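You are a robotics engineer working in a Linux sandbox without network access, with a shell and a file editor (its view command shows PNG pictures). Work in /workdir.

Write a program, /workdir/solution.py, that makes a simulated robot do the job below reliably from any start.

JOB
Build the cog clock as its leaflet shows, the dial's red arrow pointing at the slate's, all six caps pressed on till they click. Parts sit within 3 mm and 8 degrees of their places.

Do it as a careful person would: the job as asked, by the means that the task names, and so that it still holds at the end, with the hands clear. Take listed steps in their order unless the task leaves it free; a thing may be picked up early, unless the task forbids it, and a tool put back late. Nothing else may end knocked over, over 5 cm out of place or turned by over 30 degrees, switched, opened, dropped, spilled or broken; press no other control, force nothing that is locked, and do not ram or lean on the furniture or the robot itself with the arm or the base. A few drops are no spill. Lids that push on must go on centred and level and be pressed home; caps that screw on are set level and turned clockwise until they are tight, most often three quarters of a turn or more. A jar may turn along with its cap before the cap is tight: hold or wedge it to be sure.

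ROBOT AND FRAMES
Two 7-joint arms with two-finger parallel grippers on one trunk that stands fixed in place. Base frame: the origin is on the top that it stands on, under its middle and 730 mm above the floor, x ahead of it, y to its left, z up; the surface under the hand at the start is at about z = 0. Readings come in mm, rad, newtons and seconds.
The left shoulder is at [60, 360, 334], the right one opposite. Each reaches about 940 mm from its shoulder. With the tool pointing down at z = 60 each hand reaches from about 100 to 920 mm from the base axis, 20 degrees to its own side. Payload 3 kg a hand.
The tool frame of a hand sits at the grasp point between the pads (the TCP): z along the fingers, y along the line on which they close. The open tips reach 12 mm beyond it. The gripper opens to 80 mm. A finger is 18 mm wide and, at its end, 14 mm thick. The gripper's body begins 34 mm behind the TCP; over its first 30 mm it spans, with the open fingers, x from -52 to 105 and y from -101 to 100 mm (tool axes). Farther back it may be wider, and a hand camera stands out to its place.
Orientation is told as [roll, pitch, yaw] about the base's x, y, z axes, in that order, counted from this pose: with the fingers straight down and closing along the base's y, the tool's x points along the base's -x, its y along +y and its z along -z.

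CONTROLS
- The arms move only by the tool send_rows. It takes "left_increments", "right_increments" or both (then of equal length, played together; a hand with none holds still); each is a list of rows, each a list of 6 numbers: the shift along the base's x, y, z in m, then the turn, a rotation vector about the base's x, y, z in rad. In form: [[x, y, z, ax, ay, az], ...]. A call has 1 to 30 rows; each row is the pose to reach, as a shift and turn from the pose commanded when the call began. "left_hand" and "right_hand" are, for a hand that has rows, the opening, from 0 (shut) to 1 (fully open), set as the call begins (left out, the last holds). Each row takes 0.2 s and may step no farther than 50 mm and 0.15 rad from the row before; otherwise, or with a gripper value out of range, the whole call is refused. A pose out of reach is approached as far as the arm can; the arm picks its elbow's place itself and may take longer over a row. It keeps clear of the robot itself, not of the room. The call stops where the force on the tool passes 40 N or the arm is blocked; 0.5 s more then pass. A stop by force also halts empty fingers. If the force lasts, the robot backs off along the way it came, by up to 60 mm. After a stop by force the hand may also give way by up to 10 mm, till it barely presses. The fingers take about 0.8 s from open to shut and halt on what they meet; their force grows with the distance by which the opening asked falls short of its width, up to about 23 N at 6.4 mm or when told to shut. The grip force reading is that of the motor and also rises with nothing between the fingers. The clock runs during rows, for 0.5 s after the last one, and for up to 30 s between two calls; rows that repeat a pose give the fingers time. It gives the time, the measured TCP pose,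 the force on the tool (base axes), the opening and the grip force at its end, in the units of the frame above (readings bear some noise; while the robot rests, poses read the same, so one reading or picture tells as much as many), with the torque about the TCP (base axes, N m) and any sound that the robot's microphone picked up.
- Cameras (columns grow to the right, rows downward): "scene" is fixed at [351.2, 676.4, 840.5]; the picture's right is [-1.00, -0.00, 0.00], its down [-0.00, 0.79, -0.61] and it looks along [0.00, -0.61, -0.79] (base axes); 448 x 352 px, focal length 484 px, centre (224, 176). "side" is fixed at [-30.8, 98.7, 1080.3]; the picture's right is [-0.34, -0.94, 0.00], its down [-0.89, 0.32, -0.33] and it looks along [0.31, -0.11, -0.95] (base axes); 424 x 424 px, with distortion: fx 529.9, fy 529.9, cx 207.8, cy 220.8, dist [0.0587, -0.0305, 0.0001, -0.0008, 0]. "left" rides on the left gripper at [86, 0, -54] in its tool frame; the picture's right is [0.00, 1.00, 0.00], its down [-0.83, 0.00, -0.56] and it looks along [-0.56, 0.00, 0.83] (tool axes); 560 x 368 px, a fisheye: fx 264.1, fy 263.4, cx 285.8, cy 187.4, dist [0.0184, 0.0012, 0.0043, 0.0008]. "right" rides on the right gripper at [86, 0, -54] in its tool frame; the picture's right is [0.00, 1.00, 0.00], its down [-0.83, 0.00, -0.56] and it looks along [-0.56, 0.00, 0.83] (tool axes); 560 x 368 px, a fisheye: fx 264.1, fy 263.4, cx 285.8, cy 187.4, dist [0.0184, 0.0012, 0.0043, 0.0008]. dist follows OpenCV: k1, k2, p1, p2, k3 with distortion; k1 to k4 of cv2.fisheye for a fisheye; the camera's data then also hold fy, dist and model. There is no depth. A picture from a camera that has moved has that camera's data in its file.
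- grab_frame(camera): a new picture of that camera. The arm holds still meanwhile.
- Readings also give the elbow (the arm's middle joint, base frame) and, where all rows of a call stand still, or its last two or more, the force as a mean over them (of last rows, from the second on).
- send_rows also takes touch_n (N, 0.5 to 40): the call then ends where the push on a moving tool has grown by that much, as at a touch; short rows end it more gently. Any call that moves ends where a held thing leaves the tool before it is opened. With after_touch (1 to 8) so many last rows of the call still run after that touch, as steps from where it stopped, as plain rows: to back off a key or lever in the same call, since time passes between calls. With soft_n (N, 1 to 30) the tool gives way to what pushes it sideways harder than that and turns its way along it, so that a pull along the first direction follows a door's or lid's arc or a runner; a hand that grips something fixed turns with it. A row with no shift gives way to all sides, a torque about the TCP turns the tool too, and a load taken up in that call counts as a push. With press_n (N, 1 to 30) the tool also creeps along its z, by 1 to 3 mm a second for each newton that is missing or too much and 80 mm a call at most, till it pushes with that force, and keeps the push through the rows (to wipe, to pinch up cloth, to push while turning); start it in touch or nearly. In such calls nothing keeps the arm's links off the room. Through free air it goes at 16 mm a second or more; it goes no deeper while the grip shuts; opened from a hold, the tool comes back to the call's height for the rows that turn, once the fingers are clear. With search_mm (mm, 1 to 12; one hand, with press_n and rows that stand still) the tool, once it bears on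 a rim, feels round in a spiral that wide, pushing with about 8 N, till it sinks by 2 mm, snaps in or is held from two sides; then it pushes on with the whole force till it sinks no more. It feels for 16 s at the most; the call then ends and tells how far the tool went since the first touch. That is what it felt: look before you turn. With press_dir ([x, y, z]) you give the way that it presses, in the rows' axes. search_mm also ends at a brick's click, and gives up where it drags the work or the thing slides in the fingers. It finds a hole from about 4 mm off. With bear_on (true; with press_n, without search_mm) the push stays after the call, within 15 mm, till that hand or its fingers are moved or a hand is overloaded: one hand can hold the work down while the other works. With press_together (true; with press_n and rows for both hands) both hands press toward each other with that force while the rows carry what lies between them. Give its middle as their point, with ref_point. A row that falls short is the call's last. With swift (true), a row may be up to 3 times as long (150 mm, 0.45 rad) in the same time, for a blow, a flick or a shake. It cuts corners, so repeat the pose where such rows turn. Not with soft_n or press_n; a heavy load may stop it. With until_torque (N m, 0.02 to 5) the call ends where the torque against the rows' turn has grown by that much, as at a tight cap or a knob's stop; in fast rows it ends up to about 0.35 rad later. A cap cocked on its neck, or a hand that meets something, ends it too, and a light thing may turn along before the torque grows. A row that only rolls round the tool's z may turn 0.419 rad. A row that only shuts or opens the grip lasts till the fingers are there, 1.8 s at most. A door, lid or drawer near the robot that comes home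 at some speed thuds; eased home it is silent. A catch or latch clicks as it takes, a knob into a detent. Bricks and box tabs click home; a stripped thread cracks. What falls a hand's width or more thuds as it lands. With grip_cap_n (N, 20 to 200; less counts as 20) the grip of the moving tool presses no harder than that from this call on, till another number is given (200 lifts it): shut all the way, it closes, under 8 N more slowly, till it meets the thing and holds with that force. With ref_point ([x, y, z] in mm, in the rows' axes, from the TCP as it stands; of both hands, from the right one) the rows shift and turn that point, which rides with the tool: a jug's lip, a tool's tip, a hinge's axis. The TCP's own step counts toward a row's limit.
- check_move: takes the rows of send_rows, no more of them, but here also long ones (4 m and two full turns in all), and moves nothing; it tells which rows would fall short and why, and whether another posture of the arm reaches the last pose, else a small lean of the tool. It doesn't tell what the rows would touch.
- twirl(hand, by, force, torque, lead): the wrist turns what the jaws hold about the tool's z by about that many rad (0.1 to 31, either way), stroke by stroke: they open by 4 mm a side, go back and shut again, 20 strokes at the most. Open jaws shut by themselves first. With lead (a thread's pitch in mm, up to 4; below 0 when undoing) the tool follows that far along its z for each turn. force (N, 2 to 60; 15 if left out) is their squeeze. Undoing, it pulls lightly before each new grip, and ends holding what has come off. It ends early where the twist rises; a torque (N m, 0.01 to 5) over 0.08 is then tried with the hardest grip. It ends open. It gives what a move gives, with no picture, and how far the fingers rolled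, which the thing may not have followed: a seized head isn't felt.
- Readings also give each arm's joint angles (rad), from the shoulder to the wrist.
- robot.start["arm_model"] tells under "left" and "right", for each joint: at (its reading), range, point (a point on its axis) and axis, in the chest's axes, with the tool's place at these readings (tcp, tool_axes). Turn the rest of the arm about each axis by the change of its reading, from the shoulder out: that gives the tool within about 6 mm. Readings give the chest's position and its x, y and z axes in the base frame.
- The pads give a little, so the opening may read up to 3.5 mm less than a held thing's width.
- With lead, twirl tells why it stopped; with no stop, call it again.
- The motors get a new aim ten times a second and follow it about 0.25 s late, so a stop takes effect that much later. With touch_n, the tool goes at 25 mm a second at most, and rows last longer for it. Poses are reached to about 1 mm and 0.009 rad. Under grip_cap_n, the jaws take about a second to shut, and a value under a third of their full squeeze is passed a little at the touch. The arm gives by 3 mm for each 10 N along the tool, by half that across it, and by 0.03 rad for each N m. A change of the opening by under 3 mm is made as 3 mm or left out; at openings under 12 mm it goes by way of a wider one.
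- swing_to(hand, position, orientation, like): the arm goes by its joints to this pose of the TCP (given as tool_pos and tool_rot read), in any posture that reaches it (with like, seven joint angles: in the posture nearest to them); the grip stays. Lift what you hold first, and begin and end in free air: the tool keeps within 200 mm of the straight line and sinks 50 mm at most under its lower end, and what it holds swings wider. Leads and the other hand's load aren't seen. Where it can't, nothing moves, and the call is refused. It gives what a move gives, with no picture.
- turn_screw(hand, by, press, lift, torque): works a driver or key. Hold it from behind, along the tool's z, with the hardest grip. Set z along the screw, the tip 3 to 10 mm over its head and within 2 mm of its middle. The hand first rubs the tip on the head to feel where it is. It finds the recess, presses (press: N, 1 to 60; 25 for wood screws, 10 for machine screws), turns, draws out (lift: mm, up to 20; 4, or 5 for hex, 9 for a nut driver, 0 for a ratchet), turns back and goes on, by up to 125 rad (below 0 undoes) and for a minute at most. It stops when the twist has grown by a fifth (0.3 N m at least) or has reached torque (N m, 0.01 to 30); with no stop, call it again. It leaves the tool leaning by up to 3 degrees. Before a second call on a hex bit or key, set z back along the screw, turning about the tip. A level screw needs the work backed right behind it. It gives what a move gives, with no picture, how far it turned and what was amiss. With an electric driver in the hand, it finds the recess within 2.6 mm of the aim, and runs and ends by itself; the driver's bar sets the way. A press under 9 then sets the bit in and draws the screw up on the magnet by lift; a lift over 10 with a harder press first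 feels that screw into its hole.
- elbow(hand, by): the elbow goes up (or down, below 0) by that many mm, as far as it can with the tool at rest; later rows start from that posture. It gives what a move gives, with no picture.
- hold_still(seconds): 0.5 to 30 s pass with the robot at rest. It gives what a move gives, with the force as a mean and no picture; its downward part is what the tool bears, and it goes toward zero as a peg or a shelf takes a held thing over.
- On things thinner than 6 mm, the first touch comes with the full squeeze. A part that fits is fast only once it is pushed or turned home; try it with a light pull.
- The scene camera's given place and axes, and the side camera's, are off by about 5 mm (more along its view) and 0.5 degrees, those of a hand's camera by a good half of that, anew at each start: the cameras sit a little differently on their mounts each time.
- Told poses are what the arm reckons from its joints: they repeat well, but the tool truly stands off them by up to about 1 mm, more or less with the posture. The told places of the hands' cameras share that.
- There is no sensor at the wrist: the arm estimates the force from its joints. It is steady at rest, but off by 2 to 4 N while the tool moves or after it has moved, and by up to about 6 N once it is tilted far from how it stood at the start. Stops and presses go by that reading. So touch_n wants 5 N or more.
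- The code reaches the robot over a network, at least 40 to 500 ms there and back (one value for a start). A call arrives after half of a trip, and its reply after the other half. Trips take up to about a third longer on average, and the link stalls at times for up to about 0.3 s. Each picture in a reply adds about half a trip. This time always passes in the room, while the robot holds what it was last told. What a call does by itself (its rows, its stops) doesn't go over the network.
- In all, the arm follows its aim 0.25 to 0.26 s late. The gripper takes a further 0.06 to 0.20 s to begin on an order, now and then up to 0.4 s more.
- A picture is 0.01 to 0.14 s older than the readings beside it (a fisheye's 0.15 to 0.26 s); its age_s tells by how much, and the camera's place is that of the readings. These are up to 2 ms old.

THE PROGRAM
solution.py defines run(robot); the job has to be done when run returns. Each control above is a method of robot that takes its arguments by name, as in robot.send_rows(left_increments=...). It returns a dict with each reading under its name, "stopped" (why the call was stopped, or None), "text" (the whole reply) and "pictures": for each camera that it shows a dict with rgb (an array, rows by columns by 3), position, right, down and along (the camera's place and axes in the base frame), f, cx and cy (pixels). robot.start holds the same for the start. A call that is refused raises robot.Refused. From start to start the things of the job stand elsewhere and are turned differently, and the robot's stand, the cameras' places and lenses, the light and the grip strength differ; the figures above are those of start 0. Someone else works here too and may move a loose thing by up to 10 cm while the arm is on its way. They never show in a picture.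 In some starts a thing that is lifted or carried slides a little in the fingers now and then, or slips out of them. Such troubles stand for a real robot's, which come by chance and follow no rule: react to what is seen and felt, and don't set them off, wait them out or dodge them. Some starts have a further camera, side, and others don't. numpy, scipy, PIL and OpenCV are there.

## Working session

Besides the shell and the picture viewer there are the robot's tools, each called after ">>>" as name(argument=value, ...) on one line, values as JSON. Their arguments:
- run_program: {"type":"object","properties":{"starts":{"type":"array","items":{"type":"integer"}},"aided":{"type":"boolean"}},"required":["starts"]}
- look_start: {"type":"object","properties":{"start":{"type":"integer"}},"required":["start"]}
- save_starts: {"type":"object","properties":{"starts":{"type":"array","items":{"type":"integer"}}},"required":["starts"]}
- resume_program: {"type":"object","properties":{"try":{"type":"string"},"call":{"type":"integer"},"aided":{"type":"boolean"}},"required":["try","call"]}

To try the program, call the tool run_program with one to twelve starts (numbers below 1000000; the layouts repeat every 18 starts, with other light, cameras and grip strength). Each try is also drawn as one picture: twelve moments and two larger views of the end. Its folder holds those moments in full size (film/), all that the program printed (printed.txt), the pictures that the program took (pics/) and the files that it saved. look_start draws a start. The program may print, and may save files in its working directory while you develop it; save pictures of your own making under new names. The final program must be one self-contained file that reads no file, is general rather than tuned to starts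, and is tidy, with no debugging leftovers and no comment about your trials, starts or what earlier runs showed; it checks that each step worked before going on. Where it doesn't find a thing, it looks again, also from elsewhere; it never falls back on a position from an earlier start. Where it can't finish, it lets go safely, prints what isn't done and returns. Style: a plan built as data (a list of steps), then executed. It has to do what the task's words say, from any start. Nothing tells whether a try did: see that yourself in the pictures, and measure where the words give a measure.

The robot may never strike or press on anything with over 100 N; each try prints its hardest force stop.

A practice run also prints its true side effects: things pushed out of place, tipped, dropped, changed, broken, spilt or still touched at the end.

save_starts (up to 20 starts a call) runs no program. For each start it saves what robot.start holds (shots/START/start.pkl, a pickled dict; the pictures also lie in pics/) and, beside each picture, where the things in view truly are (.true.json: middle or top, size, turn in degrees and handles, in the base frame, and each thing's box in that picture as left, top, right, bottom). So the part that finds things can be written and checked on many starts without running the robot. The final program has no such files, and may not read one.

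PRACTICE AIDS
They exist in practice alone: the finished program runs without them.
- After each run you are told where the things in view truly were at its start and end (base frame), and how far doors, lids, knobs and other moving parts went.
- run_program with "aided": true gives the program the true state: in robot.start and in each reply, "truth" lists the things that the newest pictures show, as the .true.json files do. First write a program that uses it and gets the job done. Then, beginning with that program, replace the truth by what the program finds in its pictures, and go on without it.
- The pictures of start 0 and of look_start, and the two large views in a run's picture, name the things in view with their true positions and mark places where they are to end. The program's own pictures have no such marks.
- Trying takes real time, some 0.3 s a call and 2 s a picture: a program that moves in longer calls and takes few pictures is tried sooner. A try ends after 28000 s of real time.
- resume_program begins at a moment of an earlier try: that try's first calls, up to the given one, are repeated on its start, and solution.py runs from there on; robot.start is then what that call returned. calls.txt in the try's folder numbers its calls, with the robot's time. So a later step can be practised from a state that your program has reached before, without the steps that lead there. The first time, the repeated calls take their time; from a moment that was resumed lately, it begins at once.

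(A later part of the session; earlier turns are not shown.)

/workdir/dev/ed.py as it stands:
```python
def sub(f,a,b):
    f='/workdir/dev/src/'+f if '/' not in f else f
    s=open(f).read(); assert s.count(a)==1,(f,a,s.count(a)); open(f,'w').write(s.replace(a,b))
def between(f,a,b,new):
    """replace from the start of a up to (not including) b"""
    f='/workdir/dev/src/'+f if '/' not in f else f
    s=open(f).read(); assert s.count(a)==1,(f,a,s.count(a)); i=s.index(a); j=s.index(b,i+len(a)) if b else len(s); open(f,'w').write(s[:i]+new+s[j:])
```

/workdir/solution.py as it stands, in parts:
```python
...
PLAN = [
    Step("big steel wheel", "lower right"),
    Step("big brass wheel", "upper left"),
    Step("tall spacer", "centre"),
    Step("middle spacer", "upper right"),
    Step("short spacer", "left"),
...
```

>>> resume_program(try="074_start1603", call=336)

```text
start 1603: the program ran to its end; ended at 1225 s after 568 calls; force stops 0; side effects: none; picture: runs/076_start1603/film.png
truly, at the start (base frame, mm): slate plaque middle [365.0, 0.0, 52.0], turned -90.0 degrees; big brass wheel middle [472.0, 306.0, 18.0], turned 164.0 degrees; copper wheel middle [460.0, 200.0, 18.0], turned -90.0 degrees; short spacer middle [135.0, 211.0, 5.0], turned -165.0 degrees; big steel wheel middle [489.0, -315.0, 18.0], turned -92.0 degrees; teal wheel middle [476.0, -168.0, 18.0], turned 128.0 degrees; short spacer middle [218.0, 118.0, 17.0], turned 50.0 degrees; small brass wheel middle [330.0, 203.0, 18.0], turned -180.0 degrees; middle spacer middle [227.0, 327.0, 22.0], turned -142.0 degrees; tall spacer middle [154.0, 118.0, 15.0], turned 146.0 degrees; clock dial middle [335.0, -292.0, 18.0], turned -90.0 degrees; hour hand middle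 [147.0, -42.0, 5.0], turned -101.0 degrees; minute hand middle [140.0, 61.0, 5.0], turned -33.0 degrees; pearl cap middle [237.0, 165.0, 18.0], turned -90.0 degrees; pearl cap middle [143.0, -162.0, 6.0], turned 113.0 degrees; pearl cap middle [65.0, 158.0, 6.0], turned 98.0 degrees
truly, at the end (base frame, mm): slate plaque middle [364.0, -1.0, 52.0], turned -90.0 degrees; big brass wheel middle [394.0, 63.0, 30.0], turned 150.0 degrees; copper wheel middle [460.0, 200.0, 18.0], turned -90.0 degrees; short spacer middle [381.0, -80.0, 29.0], turned -96.0 degrees; big steel wheel middle [330.0, -63.0, 30.0], turned 126.0 degrees; teal wheel middle [381.0, -80.0, 40.0], turned 91.0 degrees; short spacer middle [341.0, 74.0, 29.0], turned -53.0 degrees; small brass wheel middle [330.0, 203.0, 18.0], turned -180.0 degrees; middle spacer middle [416.0, -52.0, 34.0], turned -140.0 degrees; tall spacer middle [365.0, -2.0, 39.0], turned 143.0 degrees; clock dial middle [335.0, -292.0, 18.0], turned -90.0 degrees; hour hand middle [147.0, -42.0, 5.0], turned -101.0 degrees; minute hand middle [140.0, 61.0, 5.0], turned -33.0 degrees; pearl cap middle [237.0, 165.0, 18.0], turned -90.0 degrees; pearl cap middle [143.0, -162.0, 6.0], turned 113.0 degrees; pearl cap middle [65.0, 158.0, 6.0], turned 98.0 degrees
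The clock is built.
```

```bash
cd /workdir && grep -v "^  slate\|^  load" runs/076_start1603/log.txt | cut -c1-220
```

```text
STEP 4 short spacer right t 492 cpu 1
 stock 36 12 slate [363.7, -2.9, 24.0] -90.4
 examine 56 p12 [335.0, -45.0, 32.0] 40 -> None 5s
 examine 75 p14 [132.7, 49.5, 5.0] 10 -> ('minute hand', [131.4, 46.0, 4.5], 'tilt 0') 2s
 examine 94 p16 [137.5, -40.5, 5.0] 10 -> ('hour hand', [136.6, -40.8, 4.5], 'tilt 0') 2s
 stock 169 13 slate [363.6, -2.9, 24.0] -90.4
 examine 187 p31 [133.2, 50.2, 5.0] 10 -> ('minute hand', [131.4, 46.0, 4.5], 'tilt 0') 2s
 examine 202 p33 [136.9, -40.5, 5.0] 10 -> ('hour hand', [136.5, -41.0, 4.5], 'tilt 0') 2s
 stock 271 13 slate [363.7, -3.0, 24.0] -90.4
 examine 284 p48 [456.7, 197.2, 17.0] 10 -> ('copper wheel', [460.3, 198.1, 18.0], 'tilt 0') 1s
 examine 294 p50 [298.3, 246.3, 17.0] 10 -> ('cap', [299.5, 245.4, 18.0], 'tilt 0') 1s
 examine 304 p52 [330.7, 201.6, 17.0] 10 -> ('small brass wheel', [330.3, 201.5, 18.0], 'tilt 0') 1s
 examine 318 p54 [235.8, 164.6, 17.0] 10 -> ('cap', [237.5, 163.3, 18.0], 'tilt 0') 1s
 examine 328 p56 [62.8, 158.1, 5.0] 10 -> ('cap', [65.6, 156.7, 6.0], 'tilt 0') 1s
 examine 347 p58 [473.6, -168.8, 17.0] 10 -> ('teal wheel', [475.6, -169.2, 18.0], 'tilt 0') 2s
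 examine 366 p60 [133.3, 50.7, 5.0] 10 -> ('minute hand', [131.5, 46.0, 4.5], 'tilt 0') 2s
 examine 381 p62 [136.4, -40.5, 5.0] 10 -> ('hour hand', [136.6, -40.8, 4.5], 'tilt 0') 2s
 examine 400 p64 [141.8, -164.0, 5.0] 10 -> ('cap', [142.8, -163.7, 6.0], 'tilt 0') 1s
 examine 419 p66 [150.1, -215.6, 5.0] 10 -> ('cap', [150.9, -214.8, 6.0], 'tilt 0') 1s
 examine 429 p68 [333.3, -292.4, 17.0] 10 -> ('dial', [334.4, -293.2, 18.0], 'tilt 0') 1s
 examine 444 p70 [55.1, -169.8, 5.0] 10 -> ('cap', [55.8, -169.5, 6.0], 'tilt 0') 1s
 examine 458 p72 [510.7, -355.9, 17.0] 10 -> None 2s
 examine 479 p75 [335.7, -2.8, 29.0] 34 -> None 4s
 examine 500 p78 [391.7, -3.2, 29.0] 34 -> ('short spacer', [355.4, -15.8, 29.0], 'tilt 0') 4s
 take 519 short spacer 69 ('left', 14.6, 'hub', [0.5, 0.0, 13.3], 'tilt', 25, 'yaw', -139, 'j', [0.4, 0.0, 2.3]) p79 sh0.30 d[-0.3, 1.4] 1s
  entry 528 True nudge,brink (0, 0) [-0.1, -0.7] at [0.5, -0.1] depth 4.4 left
  bottom 530 -0.3
  seated 533 -0.3 
  confirm 534 p82 sh0.37 d[0.0, 0.0, -0.2] dyaw 0.0 f6 short spacer tilt 0
STEP 534 teal wheel right t 1178 cpu 58
 take 547 teal wheel 72 ('left', 15.3, 'hub', [0.2, 0.0, 10.8], 'tilt', 0, 'yaw', -8, 'j', [0.8, 0.0, 1.7]) p83 sh0.70 d[-0.7, -0.6] 1s
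  entry 556 True nudge,brink (0, 0) [-0.4, -0.1] at [0.3, 0.4] depth 3.7 left
  bottom 558 -0.6
  seated 561 -0.6 
  confirm 562 p86 sh0.67 d[-0.1, -0.4, -0.6] dyaw 0.8 f132 teal wheel tilt 0
END 568 p86 t 1225 cpu 60
```

```bash
cd /workdir && python dev/build.py final && python -m py_compile solution.py && wc -l solution.py && awk 'length>130{print FILENAME": "FNR": "length}' solution.py; grep -n -i "debug\|log(\|open(\|truth\|pickle\|trial\|start [0-9]\|TODO" solution.py; python -m pyflakes solution.py 2>&1 | head; sed -n 1,30p solution.py; cat dev/build.py
```

```text
2312 solution.py
404:        logs = np.log(cv2.GaussianBlur(rgb, (0, 0), 0.7) + 4)
python3.13: No module named pyflakes
from contextlib import suppress
from dataclasses import dataclass, replace
from functools import cache, cached_property, partial
from itertools import chain, compress, cycle, islice, product

import cv2
import numpy as np
from scipy.spatial.distance import cdist
from scipy.spatial.transform import Rotation
from scipy.stats import siegelslopes


class Stuck(Exception):
    """The job can't be finished."""


class Trouble(Exception):
    """A step did not go as planned, and may be tried again."""


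class Slip(Trouble):
    """A part left the fingers unbidden."""

    def __init__(self, part):
        super().__init__(f"the {part.kind.name} slipped out of the fingers")
        self.part = part


# ---------------------------------------------------------------- geometry

import glob,sys,re
def build(extra=None,out='/workdir/solution.py',strip=False):
    src='\n\n\n'.join(open(f).read().strip() for f in sorted(glob.glob('/workdir/dev/src/*.py')))
    if strip:
        src=re.sub(r'; log\(.*','',''.join(l for l in src.splitlines(True) if 'self.debug_' not in l))
    for e in extra or (): src+='\n\n\n'+open(e).read()
    open(out,'w').write(src.rstrip()+'\n')
if __name__=='__main__':
    build(out='/workdir/dev/lib.py')
    if sys.argv[1:]==['final']: build(strip=True)
    elif sys.argv[1:]: build(sys.argv[1:])
```

```bash
cd /workdir && cat dev/src/60_room.py dev/src/65_grasps.py
```

```text
# ---------------------------------------------------------------- keeping clear

ALOFT = 160.0
OPENING = 27
SLACK = 0.02
GATES = {side: Pose([410, 200 * sign, 230], TOOL_DOWN) for side, sign in SIDES.items()}
PARKED = {side: Pose([340, 390 * sign, 430], TOOL_DOWN) for side, sign in SIDES.items()}


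def hand_boxes(opening, berth=0.0):
    """The fingers and the body of the hand, the body widened by the berth."""
    return np.array(finger_boxes(opening) + [(low - berth * (X + Y), high + berth * (X + Y)) for low, high in BODY_BOXES])


def boxes_gaps(boxes, points):
    """How far each point lies outside all of the boxes."""
    beyond = np.maximum(boxes[:, 0] - points[:, None], points[:, None] - boxes[:, 1])
    return (np.linalg.norm(np.maximum(beyond, 0), axis=-1) + np.minimum(beyond.max(axis=-1), 0)).min(axis=1)


def box_points(boxes, spacing):
    """Points along the edges of boxes."""
    points = []
    for low, high in boxes:
        lattice = np.array(list(product(*(np.linspace(a, b, int((b - a) / spacing) + 2) for a, b in zip(low, high)))))
        points.append(lattice[((lattice == low) | (lattice == high)).sum(axis=1) >= 2])
    return np.vstack(points)


@cache
def hand_points(opening):
    return box_points(hand_boxes(opening), 45)


def placed(poses, points):
    """The points as each of the poses carries them."""
    return np.einsum("nij,kj->nki", [pose.rot for pose in poses], points) + np.array([pose.pos for pose in poses])[:, None]


def solids_gap(solids, points):
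    return np.min([solid.distance(pose.inv @ points) for solid, pose in solids], axis=0)


def outline_points(pose, half):
    corners = np.c_[half * [[1, 1], [-1, 1], [-1, -1], [1, -1]], [0] * 4]
    sides = zip(corners, np.roll(corners, 1, axis=0))
    return pose @ np.vstack([np.linspace(a, b, int(np.linalg.norm(b - a) / 6)) for a, b in sides])


class Room:
    """What a hand has to keep clear of: the ground, walls and leaflet, and things as points with margins."""

    def __init__(self, scene, aim=None, ignored=None):
        self.ground, self.pins_near = scene.ground, scene.pins_near
        face = np.array([-np.sin(np.radians(LEAFLET_LEAN)), 0, np.cos(np.radians(LEAFLET_LEAN))])
        low, high = scene.leaflet_span
        leaflet = Solid([face, Z, -Y, Y], [6 * face, LEAFLET_TOP * Z, (low - 10) * Y, (high + 10) * Y])
        walls = [Solid([Y], [scene.table_low[1] * Y]), Solid([-X], [scene.table_high[0] * X])]
        self.solids = [(leaflet, scene.leaflet)] + [(wall, scene.board) for wall in walls]
        pins = np.vstack([np.linspace([x, y, 0], [x, y, height], height // 4) for x, y, height in PINS.values()])
        clouds = [(outline_points(scene.board, scene.board_half + 1), 0), (outline_points(scene.slate, SLATE_HALF + 1), 0),
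                  (scene.slate @ (pins - 2.5 * Z), 2.5), *((part.hull, 0) for part in scene.built),
                  *((thing.hull, 0 if thing is aim else 1.5) for thing in scene.loose if thing is not ignored)]
        self.points = np.vstack([points for points, _ in clouds])
        self.margins = np.concatenate([[margin] * len(points) for points, margin in clouds])

    def floor_gaps(self, poses, points):
        """For each pose: how far the points that it carries stay above the ground."""
        points = placed(poses, points)
        return (points[..., 2] - self.ground(points, 1.5)).min(axis=1)

    def depth_gaps(self, poses, part):
        """For each pose: how far the hand stays above the ground and, if the part is on a pin, above the hub under it."""
        lowest = placed(poses, hand_points(OPENING))[..., 2].min(axis=1)
        under = part.hull[:, 2].min() + 1.5 if self.pins_near(part.middle, part.kind.hub) else 0
        return np.minimum(self.floor_gaps(poses, hand_points(OPENING)), lowest - under)

    def wall_gaps(self, poses, balls):
        """For each pose: how far the hand and the arm's balls stay from the walls and the leaflet; fingers may come nearer."""
        hand = (solids_gap(self.solids, placed(poses, hand_points(80))) + 12 * (hand_points(80)[:, 2] > -30)).min(axis=1)
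        return np.minimum(hand, (solids_gap(self.solids, balls) - Linkage.RADII).min(axis=1))

    def arm_gap(self, arm, pose):
        """How far the arm stays from the board and the things, with its hand at the pose."""
        balls = arm.linkage.balls(arm.linkage.solve([pose])[0])[0]
        return np.min(np.minimum(cdist(balls, self.points).min(axis=1), balls[:, 2] - BOARD_TOP) - Linkage.RADII)

    def thing_gap(self, pose, boxes, frame=Pose(), limit=25.0):
        """How far boxes, given in a frame on the tool, stay from the things."""
        points = (pose @ frame).inv @ self.points
        near = np.all((points > boxes[:, 0].min(axis=0) - limit) & (points < boxes[:, 1].max(axis=0) + limit), axis=1)
        return (boxes_gaps(boxes, points[near]) - self.margins[near]).min(initial=limit)

    def gap(self, poses, opening, load=None):
        """How far the hand, and the load in it, stay from the ground and the things in all of these poses."""
        boxes = hand_boxes(opening, 4)
        gaps = [self.floor_gaps(poses, hand_points(opening)).min()] + [self.thing_gap(pose, boxes) for pose in poses]
        if load:
            box = np.array([[load.kind.hull.min(axis=0), load.kind.hull.max(axis=0)]])
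            gaps += [self.floor_gaps(poses, load.hull[::5]).min()] + [self.thing_gap(pose, box, load.pose) for pose in poses]
        return min(gaps)

    def clear_way(self, poses, opening, margin, _arm=None):
        """The poses if the hand keeps the margin in all of them, else None."""
        return poses if all(self.gap([pose], opening) > margin for pose in reversed(poses)) else None

    def can_slide(self, part, shift):
        """Whether a small part can slide so far and come no nearer to a thing or an edge."""
        gaps = cdist(np.linspace(part.middle, part.middle + shift, 21)[:, :2], self.points[:, :2]).min(axis=1)
        return gaps.min() >= min(gaps[0] - 0.5, part.kind.hub + 6)

    def space_at(self, point):
        """A measure of how well a hand gets at a part there: by its distance from things and edges, and from what is tall."""
        near = level_distance(self.points, point).min()
        return min(near, 28) + 0.2 * min(solids_gap(ROBOT_BLOCKERS + self.solids, point), 150)

    def passable(self, arm, way):
        """Whether the hand and its load keep well clear of the ground and the things on this way."""
        return self.gap([way[0], *in_steps(way[0], way, 12, 6)], round(arm.opening), arm.load) > 8


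def berth_gaps(points):
    """How far points of a hand stay outside the berth that the robot keeps round its pedestals."""
    kept = np.interp(points[..., 2], (10, 45, 150, 200), (88, 101, 101, 90))
    return np.hypot(points[..., 0] - 60, np.abs(points[..., 1]) - 360) - kept


def body_gaps(arm, poses, postures):
    """For each pose: how much room the hand and the arm have to spare from the post, the pedestals and the other shoulder.

    The post is drawn too large, so a lack counts less there.
    """
    hand, balls = placed(poses, hand_points(OPENING)), arm.linkage.balls(postures)
    points, radii = np.hstack([hand, balls]), np.r_[[0] * hand.shape[1], Linkage.RADII]
    other = arm.linkage.points[0] * [1, -1, 1]
    shoulder = np.linalg.norm(np.maximum(np.abs(points - other) - 70 * Y, 0), axis=2) - 58 - radii - 14
    post = solids_gap(POST, points) - radii - 14
    return np.hstack([shoulder, np.maximum(post, 0.3 * post), berth_gaps(hand), 2 * solids_gap(PEDESTALS, hand) - 14,
                      solids_gap(PEDESTALS, balls[:, 4:]) - Linkage.RADII[4:]]).min(axis=1)


def within_reach(arm, room, postures):
    """Whether the arm, passing these postures, keeps its elbow up and stays off its limits, the robot's body and the walls.

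    It may leave a tight place, but not go farther into it.
    """
    poses, slack, swivel = arm.linkage.poses(postures), arm.linkage.slack(postures), np.abs(postures[:, 2])
    body = body_gaps(arm, poses, postures)
    walls = room.wall_gaps(poses, arm.linkage.balls(postures)) if room else [np.inf]
    return (slack.min() >= np.clip(slack[0] - 0.003, 0, SLACK) and swivel.max() < max(0.9, 1.5 * swivel[0])
            and min(body) > min(5, body[0]) - 2 and min(walls) > min(6, walls[0]) - 2)


def strain(arm, room, poses):
    """For each pose: a cost that grows as the arm nears its limits, a straight wrist, the robot or the walls; infinite past them.

    Reaching round behind the post costs, too.
    """
    postures, slack = arm.linkage.solve(poses)
    body, walls = body_gaps(arm, poses, postures), room.wall_gaps(poses, arm.linkage.balls(postures))
    cost = (np.interp(slack, (0, 0.12, 0.28), (100, 19, 0)) + np.interp(postures[:, 5], (0.2, 0.45), (15, 0))
            + np.interp(body, (-8, 4, 20), (100, 16, 0)) + np.interp(postures[:, 0], (1.5, 1.7), (0, 100))
            + np.maximum(30 - walls, 0))
    return np.where((slack > SLACK) & (body > -8) & (walls > 8), cost, np.inf)


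def between(*postures):
    """The postures passed while the joints go evenly from one to the next."""
    return np.vstack([np.linspace(a, b, int(np.abs(b - a).max() / 0.1) + 2) for a, b in zip(postures, postures[1:])])


def crossings(arm, goal):
    """Ways to the goal as the joints would swing: directly, with both ends drawn away from the robot, and by the middle."""
    leave, enter = (pose.shifted(X * max(0, np.interp(pose.pos[1] * SIDES[arm.side], (130, 300), (300, 380)) - pose.pos[0]))
                    for pose in (arm.aim, goal))
    end, first, last, middle = arm.linkage.solve([goal, leave, enter, Pose([400, 100 * SIDES[arm.side], 220], TOOL_DOWN)])[0]
    first[6] = arm.posture[6] + wrap(first[6] - arm.posture[6], 2 * np.pi)
    middle[6] = (first[6] + last[6]) / 2
    routes = [(arm.aim, [arm.posture, end], goal), (leave, [first, last], enter), (leave, [first, middle, last], enter)]
    for start, via, finish in routes:
        yield [arm.aim, *in_steps(arm.aim, [start, *arm.linkage.poses(between(*via))[1:-1], finish, goal], 50, 10)]


def low_ways(arm, room, goal, then):
    """Free ways to the goal and on, each as low as it can be: up to some height, by a ramp or straight, across, and down."""
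    for across, (rise, slope) in product(crossings(arm, goal), ((15, 0.5), (15, 100), (0, 0.3))):
        run = np.cumsum([0] + [level_distance(a.pos, b.pos) for a, b in zip(across, across[1:])])
        line = np.linspace(arm.aim.pos[2], goal.pos[2], len(across))
        ceiling = np.minimum(line[0] + rise + slope * (run + 3), line[-1] + 15 + max(slope, 0.5) * (run[-1] - run + 3))
        for floor in [0] + [height for height in (50, 70, 90, 110, 130, 160, 200, 260) if height > line.min()]:
            way = [Pose([*pose.pos[:2], z], pose.rot) for pose, z in zip(across, np.minimum(np.maximum(line, floor), ceiling))]
            if room is None or room.passable(arm, way):
                if within_reach(arm, room, arm.linkage.track(arm.posture, in_steps(arm.aim, [*way, goal, *then], 40, 10))):
                    yield way
                    break


def ways_up(arm, room, pose, posture):
    """Free ways from the pose and posture up to where the arm can swing to its gate, each with the posture that it ends in.

    Last come those that leave it to the robot to get round its own post, unless the elbow could meet a wall meanwhile.
    """
    climb, roundabout = max(ALOFT - pose.pos[2], 0), []
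    tops = [pose.shifted(share * (GATES[arm.side].pos - pose.pos) * (X + Y) + climb * Z) for share in (0, 0.2, 0.4, 0.6, 0.8)]
    costs, gate = strain(arm, room, tops) + 2 * np.arange(len(tops)), arm.linkage.solve([GATES[arm.side]])[0][0]
    for i, rise in product(np.argsort(costs), (15, 45, ALOFT, 0)):
        start, corner = (pose.shifted(min(height, rise, climb) * Z) for height in (15, ALOFT))
        way = [start, *in_steps(start, [corner, tops[i]], 40, 10)]
        if np.isfinite(costs[i]) and (i or rise == 15):
            postures = arm.linkage.track(posture, way)
            if within_reach(arm, room, postures) and room.passable(arm, way):
                if within_reach(arm, room, between(postures[-1], gate)):
                    yield way, postures[-1]
                else:
                    roundabout.append((way, postures[-1]))
    if solids_gap(room.solids, arm.linkage.points[1]) > Linkage.ELBOW_REACH:
        yield from roundabout
# ---------------------------------------------------------------- ways to hold a part

OFFSETS = (0, -13, 13, -26, 26)
LEANS = (-34, -30, -22, -12, 0, 15, 30, 40, 46, 50, 53, 56)
PITCH_RANGE = (-33, 52)
TOPPLING, FLATTEST = 68, 78
UNSTEADY = 1000


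@cache
def hub_places(kind, pitch, sideways):
    """Places between the pads for the middle of the hub, at this pitch of the tool to its axis, as (cost, place).

    The pads have to reach well past a cap's dome, on which they would wedge.
    """
    line = np.linspace(-kind.core, kind.core, 41) @ tool_rot(0, pitch)
    places = []
    for x, z in product((-8, -6, -3, 0, 3, 6, 8) if sideways else (0,), np.arange(-3.5, 23, 1.5 if sideways else 1)):
        points = line + [x, 0, z]
        covered = (np.abs(points[:, 0]) < 8.5) & (np.abs(points[:, 2] - 3) < 9)
        length = covered.mean() * kind.height
        if length > (6 if kind.family == "cap" else 3.5):
            cost = 2 * max(0, 7 - length) + 0.5 * abs(x) + 0.2 * np.linalg.norm(line[covered].mean(axis=0))
            places.append((cost, np.array([x, 0, z])))
    return sorted(places, key=lambda entry: entry[0])


def approaches(part, pitches, aligned, spacing=15):
    """Spins about the part's axis, and pitches to it, for fingers that close across the hub about level.

    The given pitches count from the part's axis if aligned, else from the vertical.
    """
    down = part.pose.rot.T @ -Z
    for spin in bearing(down) + np.arange(0, 360, spacing):
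        x, y, z = turn(Z, -spin) @ down
        if abs(y) < 0.52:
            yield from ((spin, round(pitch + (not aligned) * np.degrees(np.arctan2(-x, -z))), pitch) for pitch in pitches)


def holds(room, part, spin, pitch, sideways):
    """Tool poses with the hub between the pads that are clear of the ground and of the part's brim, as (cost, pose)."""
    kind, rot = part.kind, part.pose.rot @ tool_rot(spin, pitch)
    places = hub_places(kind, pitch, sideways)
    poses = [looking(part.middle, rot, place) for _, place in places]
    fingers = np.array(finger_boxes(2 * kind.hub) + finger_boxes(OPENING))
    for (cost, _), pose, floor in zip(places, poses, room.depth_gaps(poses, part)):
        if floor > 1 and boxes_gaps(fingers, (pose.inv @ part.pose) @ kind.brim).min(initial=9) > 1.2:
            yield cost + max(0, 2.4 - floor), pose


def steady_holds(room, part, spacing):
    """For each turn of the tool: the holds from which the part can be put down steadily, as nearly upright as may be."""
    for spin, pitch, lean in approaches(part, LEANS, False, spacing):
        choices = [(cost + 0.05 * abs(lean) + set_downs(part.carried(pose.inv))[0][0], pose)
                   for cost, pose in holds(room, part, spin, pitch, sideways=True)]
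        yield [choice for choice in choices if choice[0] < UNSTEADY]


def pinches(room, part, spacing):
    """For each turn of the tool: poses from which the fingers shut on a small part anyhow, swinging it round as they may.

    Leaning the most, they may also nip it with their very tips.
    """
    for yaw, lean in product(range(0, 360, spacing), LEANS):
        places = [*product((0, -3, 3, -6, 6), [0], (6, 8.5, 11))] + [(-6, 0, 15)] * (lean == max(LEANS))
        poses = [looking(part.middle, tool_rot(yaw, lean), place) for place in places]
        cost = 0.05 * abs(lean) + 0.3 * abs(wrap(angle(poses[0].rot[:, 1], part.pose.axis), 90))
        floors = room.depth_gaps(poses, part)
        yield [(cost + 2 * abs(x) + 0.5 * z, pose) for (x, _, z), pose, floor in zip(places, poses, floors) if floor > 1]


def rim_holds(room, part, spacing):
    """For each turn of the tool: holds across the rim of an overturned wheel, best leaning far enough to right it."""
    for yaw, (cost, lean) in product(range(0, 360, spacing), [(0, -34), (5, -30), (100, 0)]):
        poses = [looking(part.pose @ (DISC / 2 * Z), tool_rot(yaw, lean), (0, 0, z)) for z in np.arange(3, 10)]
        floors = room.floor_gaps(poses, hand_points(80))
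        yield [(cost + i, pose) for i, (pose, floor) in enumerate(zip(poses, floors)) if floor > 1]


def topples(pose, part):
    """Whether a finger at this pose, sweeping the part along, would meet it so high that it falls over."""
    return np.ptp(part.hull[:, 2]) > 18 and (pose @ hand_points(0))[:, 2].min() > part.hull[:, 2].min() + 9


def strokes(room, part):
    """Level strokes with the side of the shut fingers that push a small part to where it has more room, as (cost, start, end)."""
    for yaw, side, length in product(range(0, 360, 15), (1, -1), (20, 60)):
        ahead = side * tool_rot(yaw)[:, 1]
        gain = room.space_at(part.middle + length * ahead) - room.space_at(part.middle)
        if gain > 3 and room.can_slide(part, length * ahead):
            behind = part.middle + ahead * (np.min((part.hull - part.middle) @ ahead) - 16)
            for lean in (-30, -15, 0, 25, 45):
                start = looking(behind, tool_rot(yaw, lean), (-9 * np.sin(np.radians(2 * lean)), 0, 12))
                ends = [start, start.shifted((length + 2) * ahead)]
                start, end = (pose.shifted(Z * (0.8 - room.floor_gaps(ends, hand_points(0)).min())) for pose in ends)
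                overlap = part.hull[:, 2].max() - (start @ hand_points(0))[:, 2].min()
                if overlap > 1.8:
                    yield 0.1 * length + 0.05 * abs(lean) + max(0, 8 - overlap) - 2 * gain, start, end


def opening_for(part, pose):
    """How wide the fingers have to be to come down around a rim, or a hub that may lie askew or off their middle."""
    if part.overturned:
        return round(min(2 * part.kind.reach + 11, 80))
    held = part.carried(pose.inv)
    askew = abs(held.pose.axis[1])
    width = 2 * part.kind.hub * np.sqrt(max(0, 1 - askew ** 2)) + part.kind.height * askew + 2 * abs(held.middle[1])
    return round(np.clip(width + 11, OPENING, 80))


def way_in(pose, back=30):
    return [pose.shifted(-distance * pose.axis) for distance in np.linspace(back, 0, 4)]


def grounded(load, pitch):
    """The tool at this pitch, with its load's middle over the origin, as low as it goes on level ground."""
    tool = looking(np.zeros(3), tool_rot(0, pitch), load.middle)
    return tool.shifted(Z * max(-(tool @ load.hull)[:, 2].min(), 1.5 - (tool @ hand_points(OPENING))[:, 2].min()))


def set_downs(load):
    """Ways to put a load down on level ground at the origin, as (cost, tool pose), the best first: upright, if it can be.

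    An overturned wheel is stood on its rim, leaning so that it topples onto its foot.
    """
    kind, ways = load.kind, []
    pitch = np.degrees(np.arctan2(load.pose.axis[0], -load.pose.axis[2]))
    if kind in DISCS and 100 < pitch < 155:
        ways.append((0, grounded(load, min(pitch - TOPPLING, FLATTEST))))
    tipping = np.degrees(np.arctan2(kind.hub, kind.height / 2))
    for rest, cost in (0, 0), (90, 60), (-90, 60), (180, 0 if kind.family == "spacer" else 120):
        lying, wanted = abs(rest) == 90, wrap(pitch + rest)
        lean, tool = abs(wanted - np.clip(wanted, *PITCH_RANGE)), grounded(load, np.clip(wanted, *PITCH_RANGE))
        fall = (tool @ load.middle)[2] - (kind.hub if lying else kind.height / 2)
        steady = lean < 0.65 * (90 - tipping if lying else tipping) and fall < 5
        ways.append((cost + 0.4 * lean + 3 * fall + UNSTEADY * (not steady), tool))
    return sorted(ways, key=lambda way: way[0])
```

```bash
cd /workdir && cat > dev/e1.py <<'EOF'
from ed import *
sub('10_geometry.py', 'from contextlib import suppress\n', '''"""Builds the cog clock. The leaflet's steps are listed in PLAN, at the end of this file.

The hand cameras find the slate and the parts, by fitting the edges of their models to the pictures. Each part is taken by
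its hub, threaded onto its pin by eye and by touch, and seen to sit right, or heard to click, before the next step begins.
Lengths are in mm.
"""
from contextlib import suppress
''')
EOF
cd dev && python e1.py && rm e1.py && cd .. && python dev/build.py final && python -m py_compile solution.py && awk 'length>130{print FILENAME": "FNR": "length}' solution.py; python - <<'EOF'
import ast,re,collections
src=open('/workdir/solution.py').read(); t=ast.parse(src)
uses=collections.Counter()
for n in ast.walk(t):
    if isinstance(n,ast.Name) and isinstance(n.ctx,ast.Load): uses[n.id]+=1
    if isinstance(n,ast.Attribute) and isinstance(n.ctx,ast.Load): uses[n.attr]+=1
defs=[]
for n in ast.walk(t):
    if isinstance(n,(ast.FunctionDef,ast.ClassDef)): defs.append(n.name)
    if isinstance(n,(ast.Import,ast.ImportFrom)): defs+= [a.asname or a.name for a in n.names]
    if isinstance(n,ast.Name) and isinstance(n.ctx,ast.Store): defs.append(n.id)
    if isinstance(n,ast.Attribute) and isinstance(n.ctx,ast.Store): defs.append(n.attr)
print('unused:',sorted({d for d in defs if not uses[d] and not d.startswith('_')}))
EOF
cp solution.py dev/final_077.py; rm -rf dev/src_077; cp -r dev/src dev/src_077; head -12 solution.py
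```

```text
unused: []
"""Builds the cog clock. The leaflet's steps are listed in PLAN, at the end of this file.

The hand cameras find the slate and the parts, by fitting the edges of their models to the pictures. Each part is taken by
its hub, threaded onto its pin by eye and by touch, and seen to sit right, or heard to click, before the next step begins.
Lengths are in mm.
"""
from contextlib import suppress
from dataclasses import dataclass, replace
from functools import cache, cached_property, partial
from itertools import chain, compress, cycle, islice, product

import cv2
```

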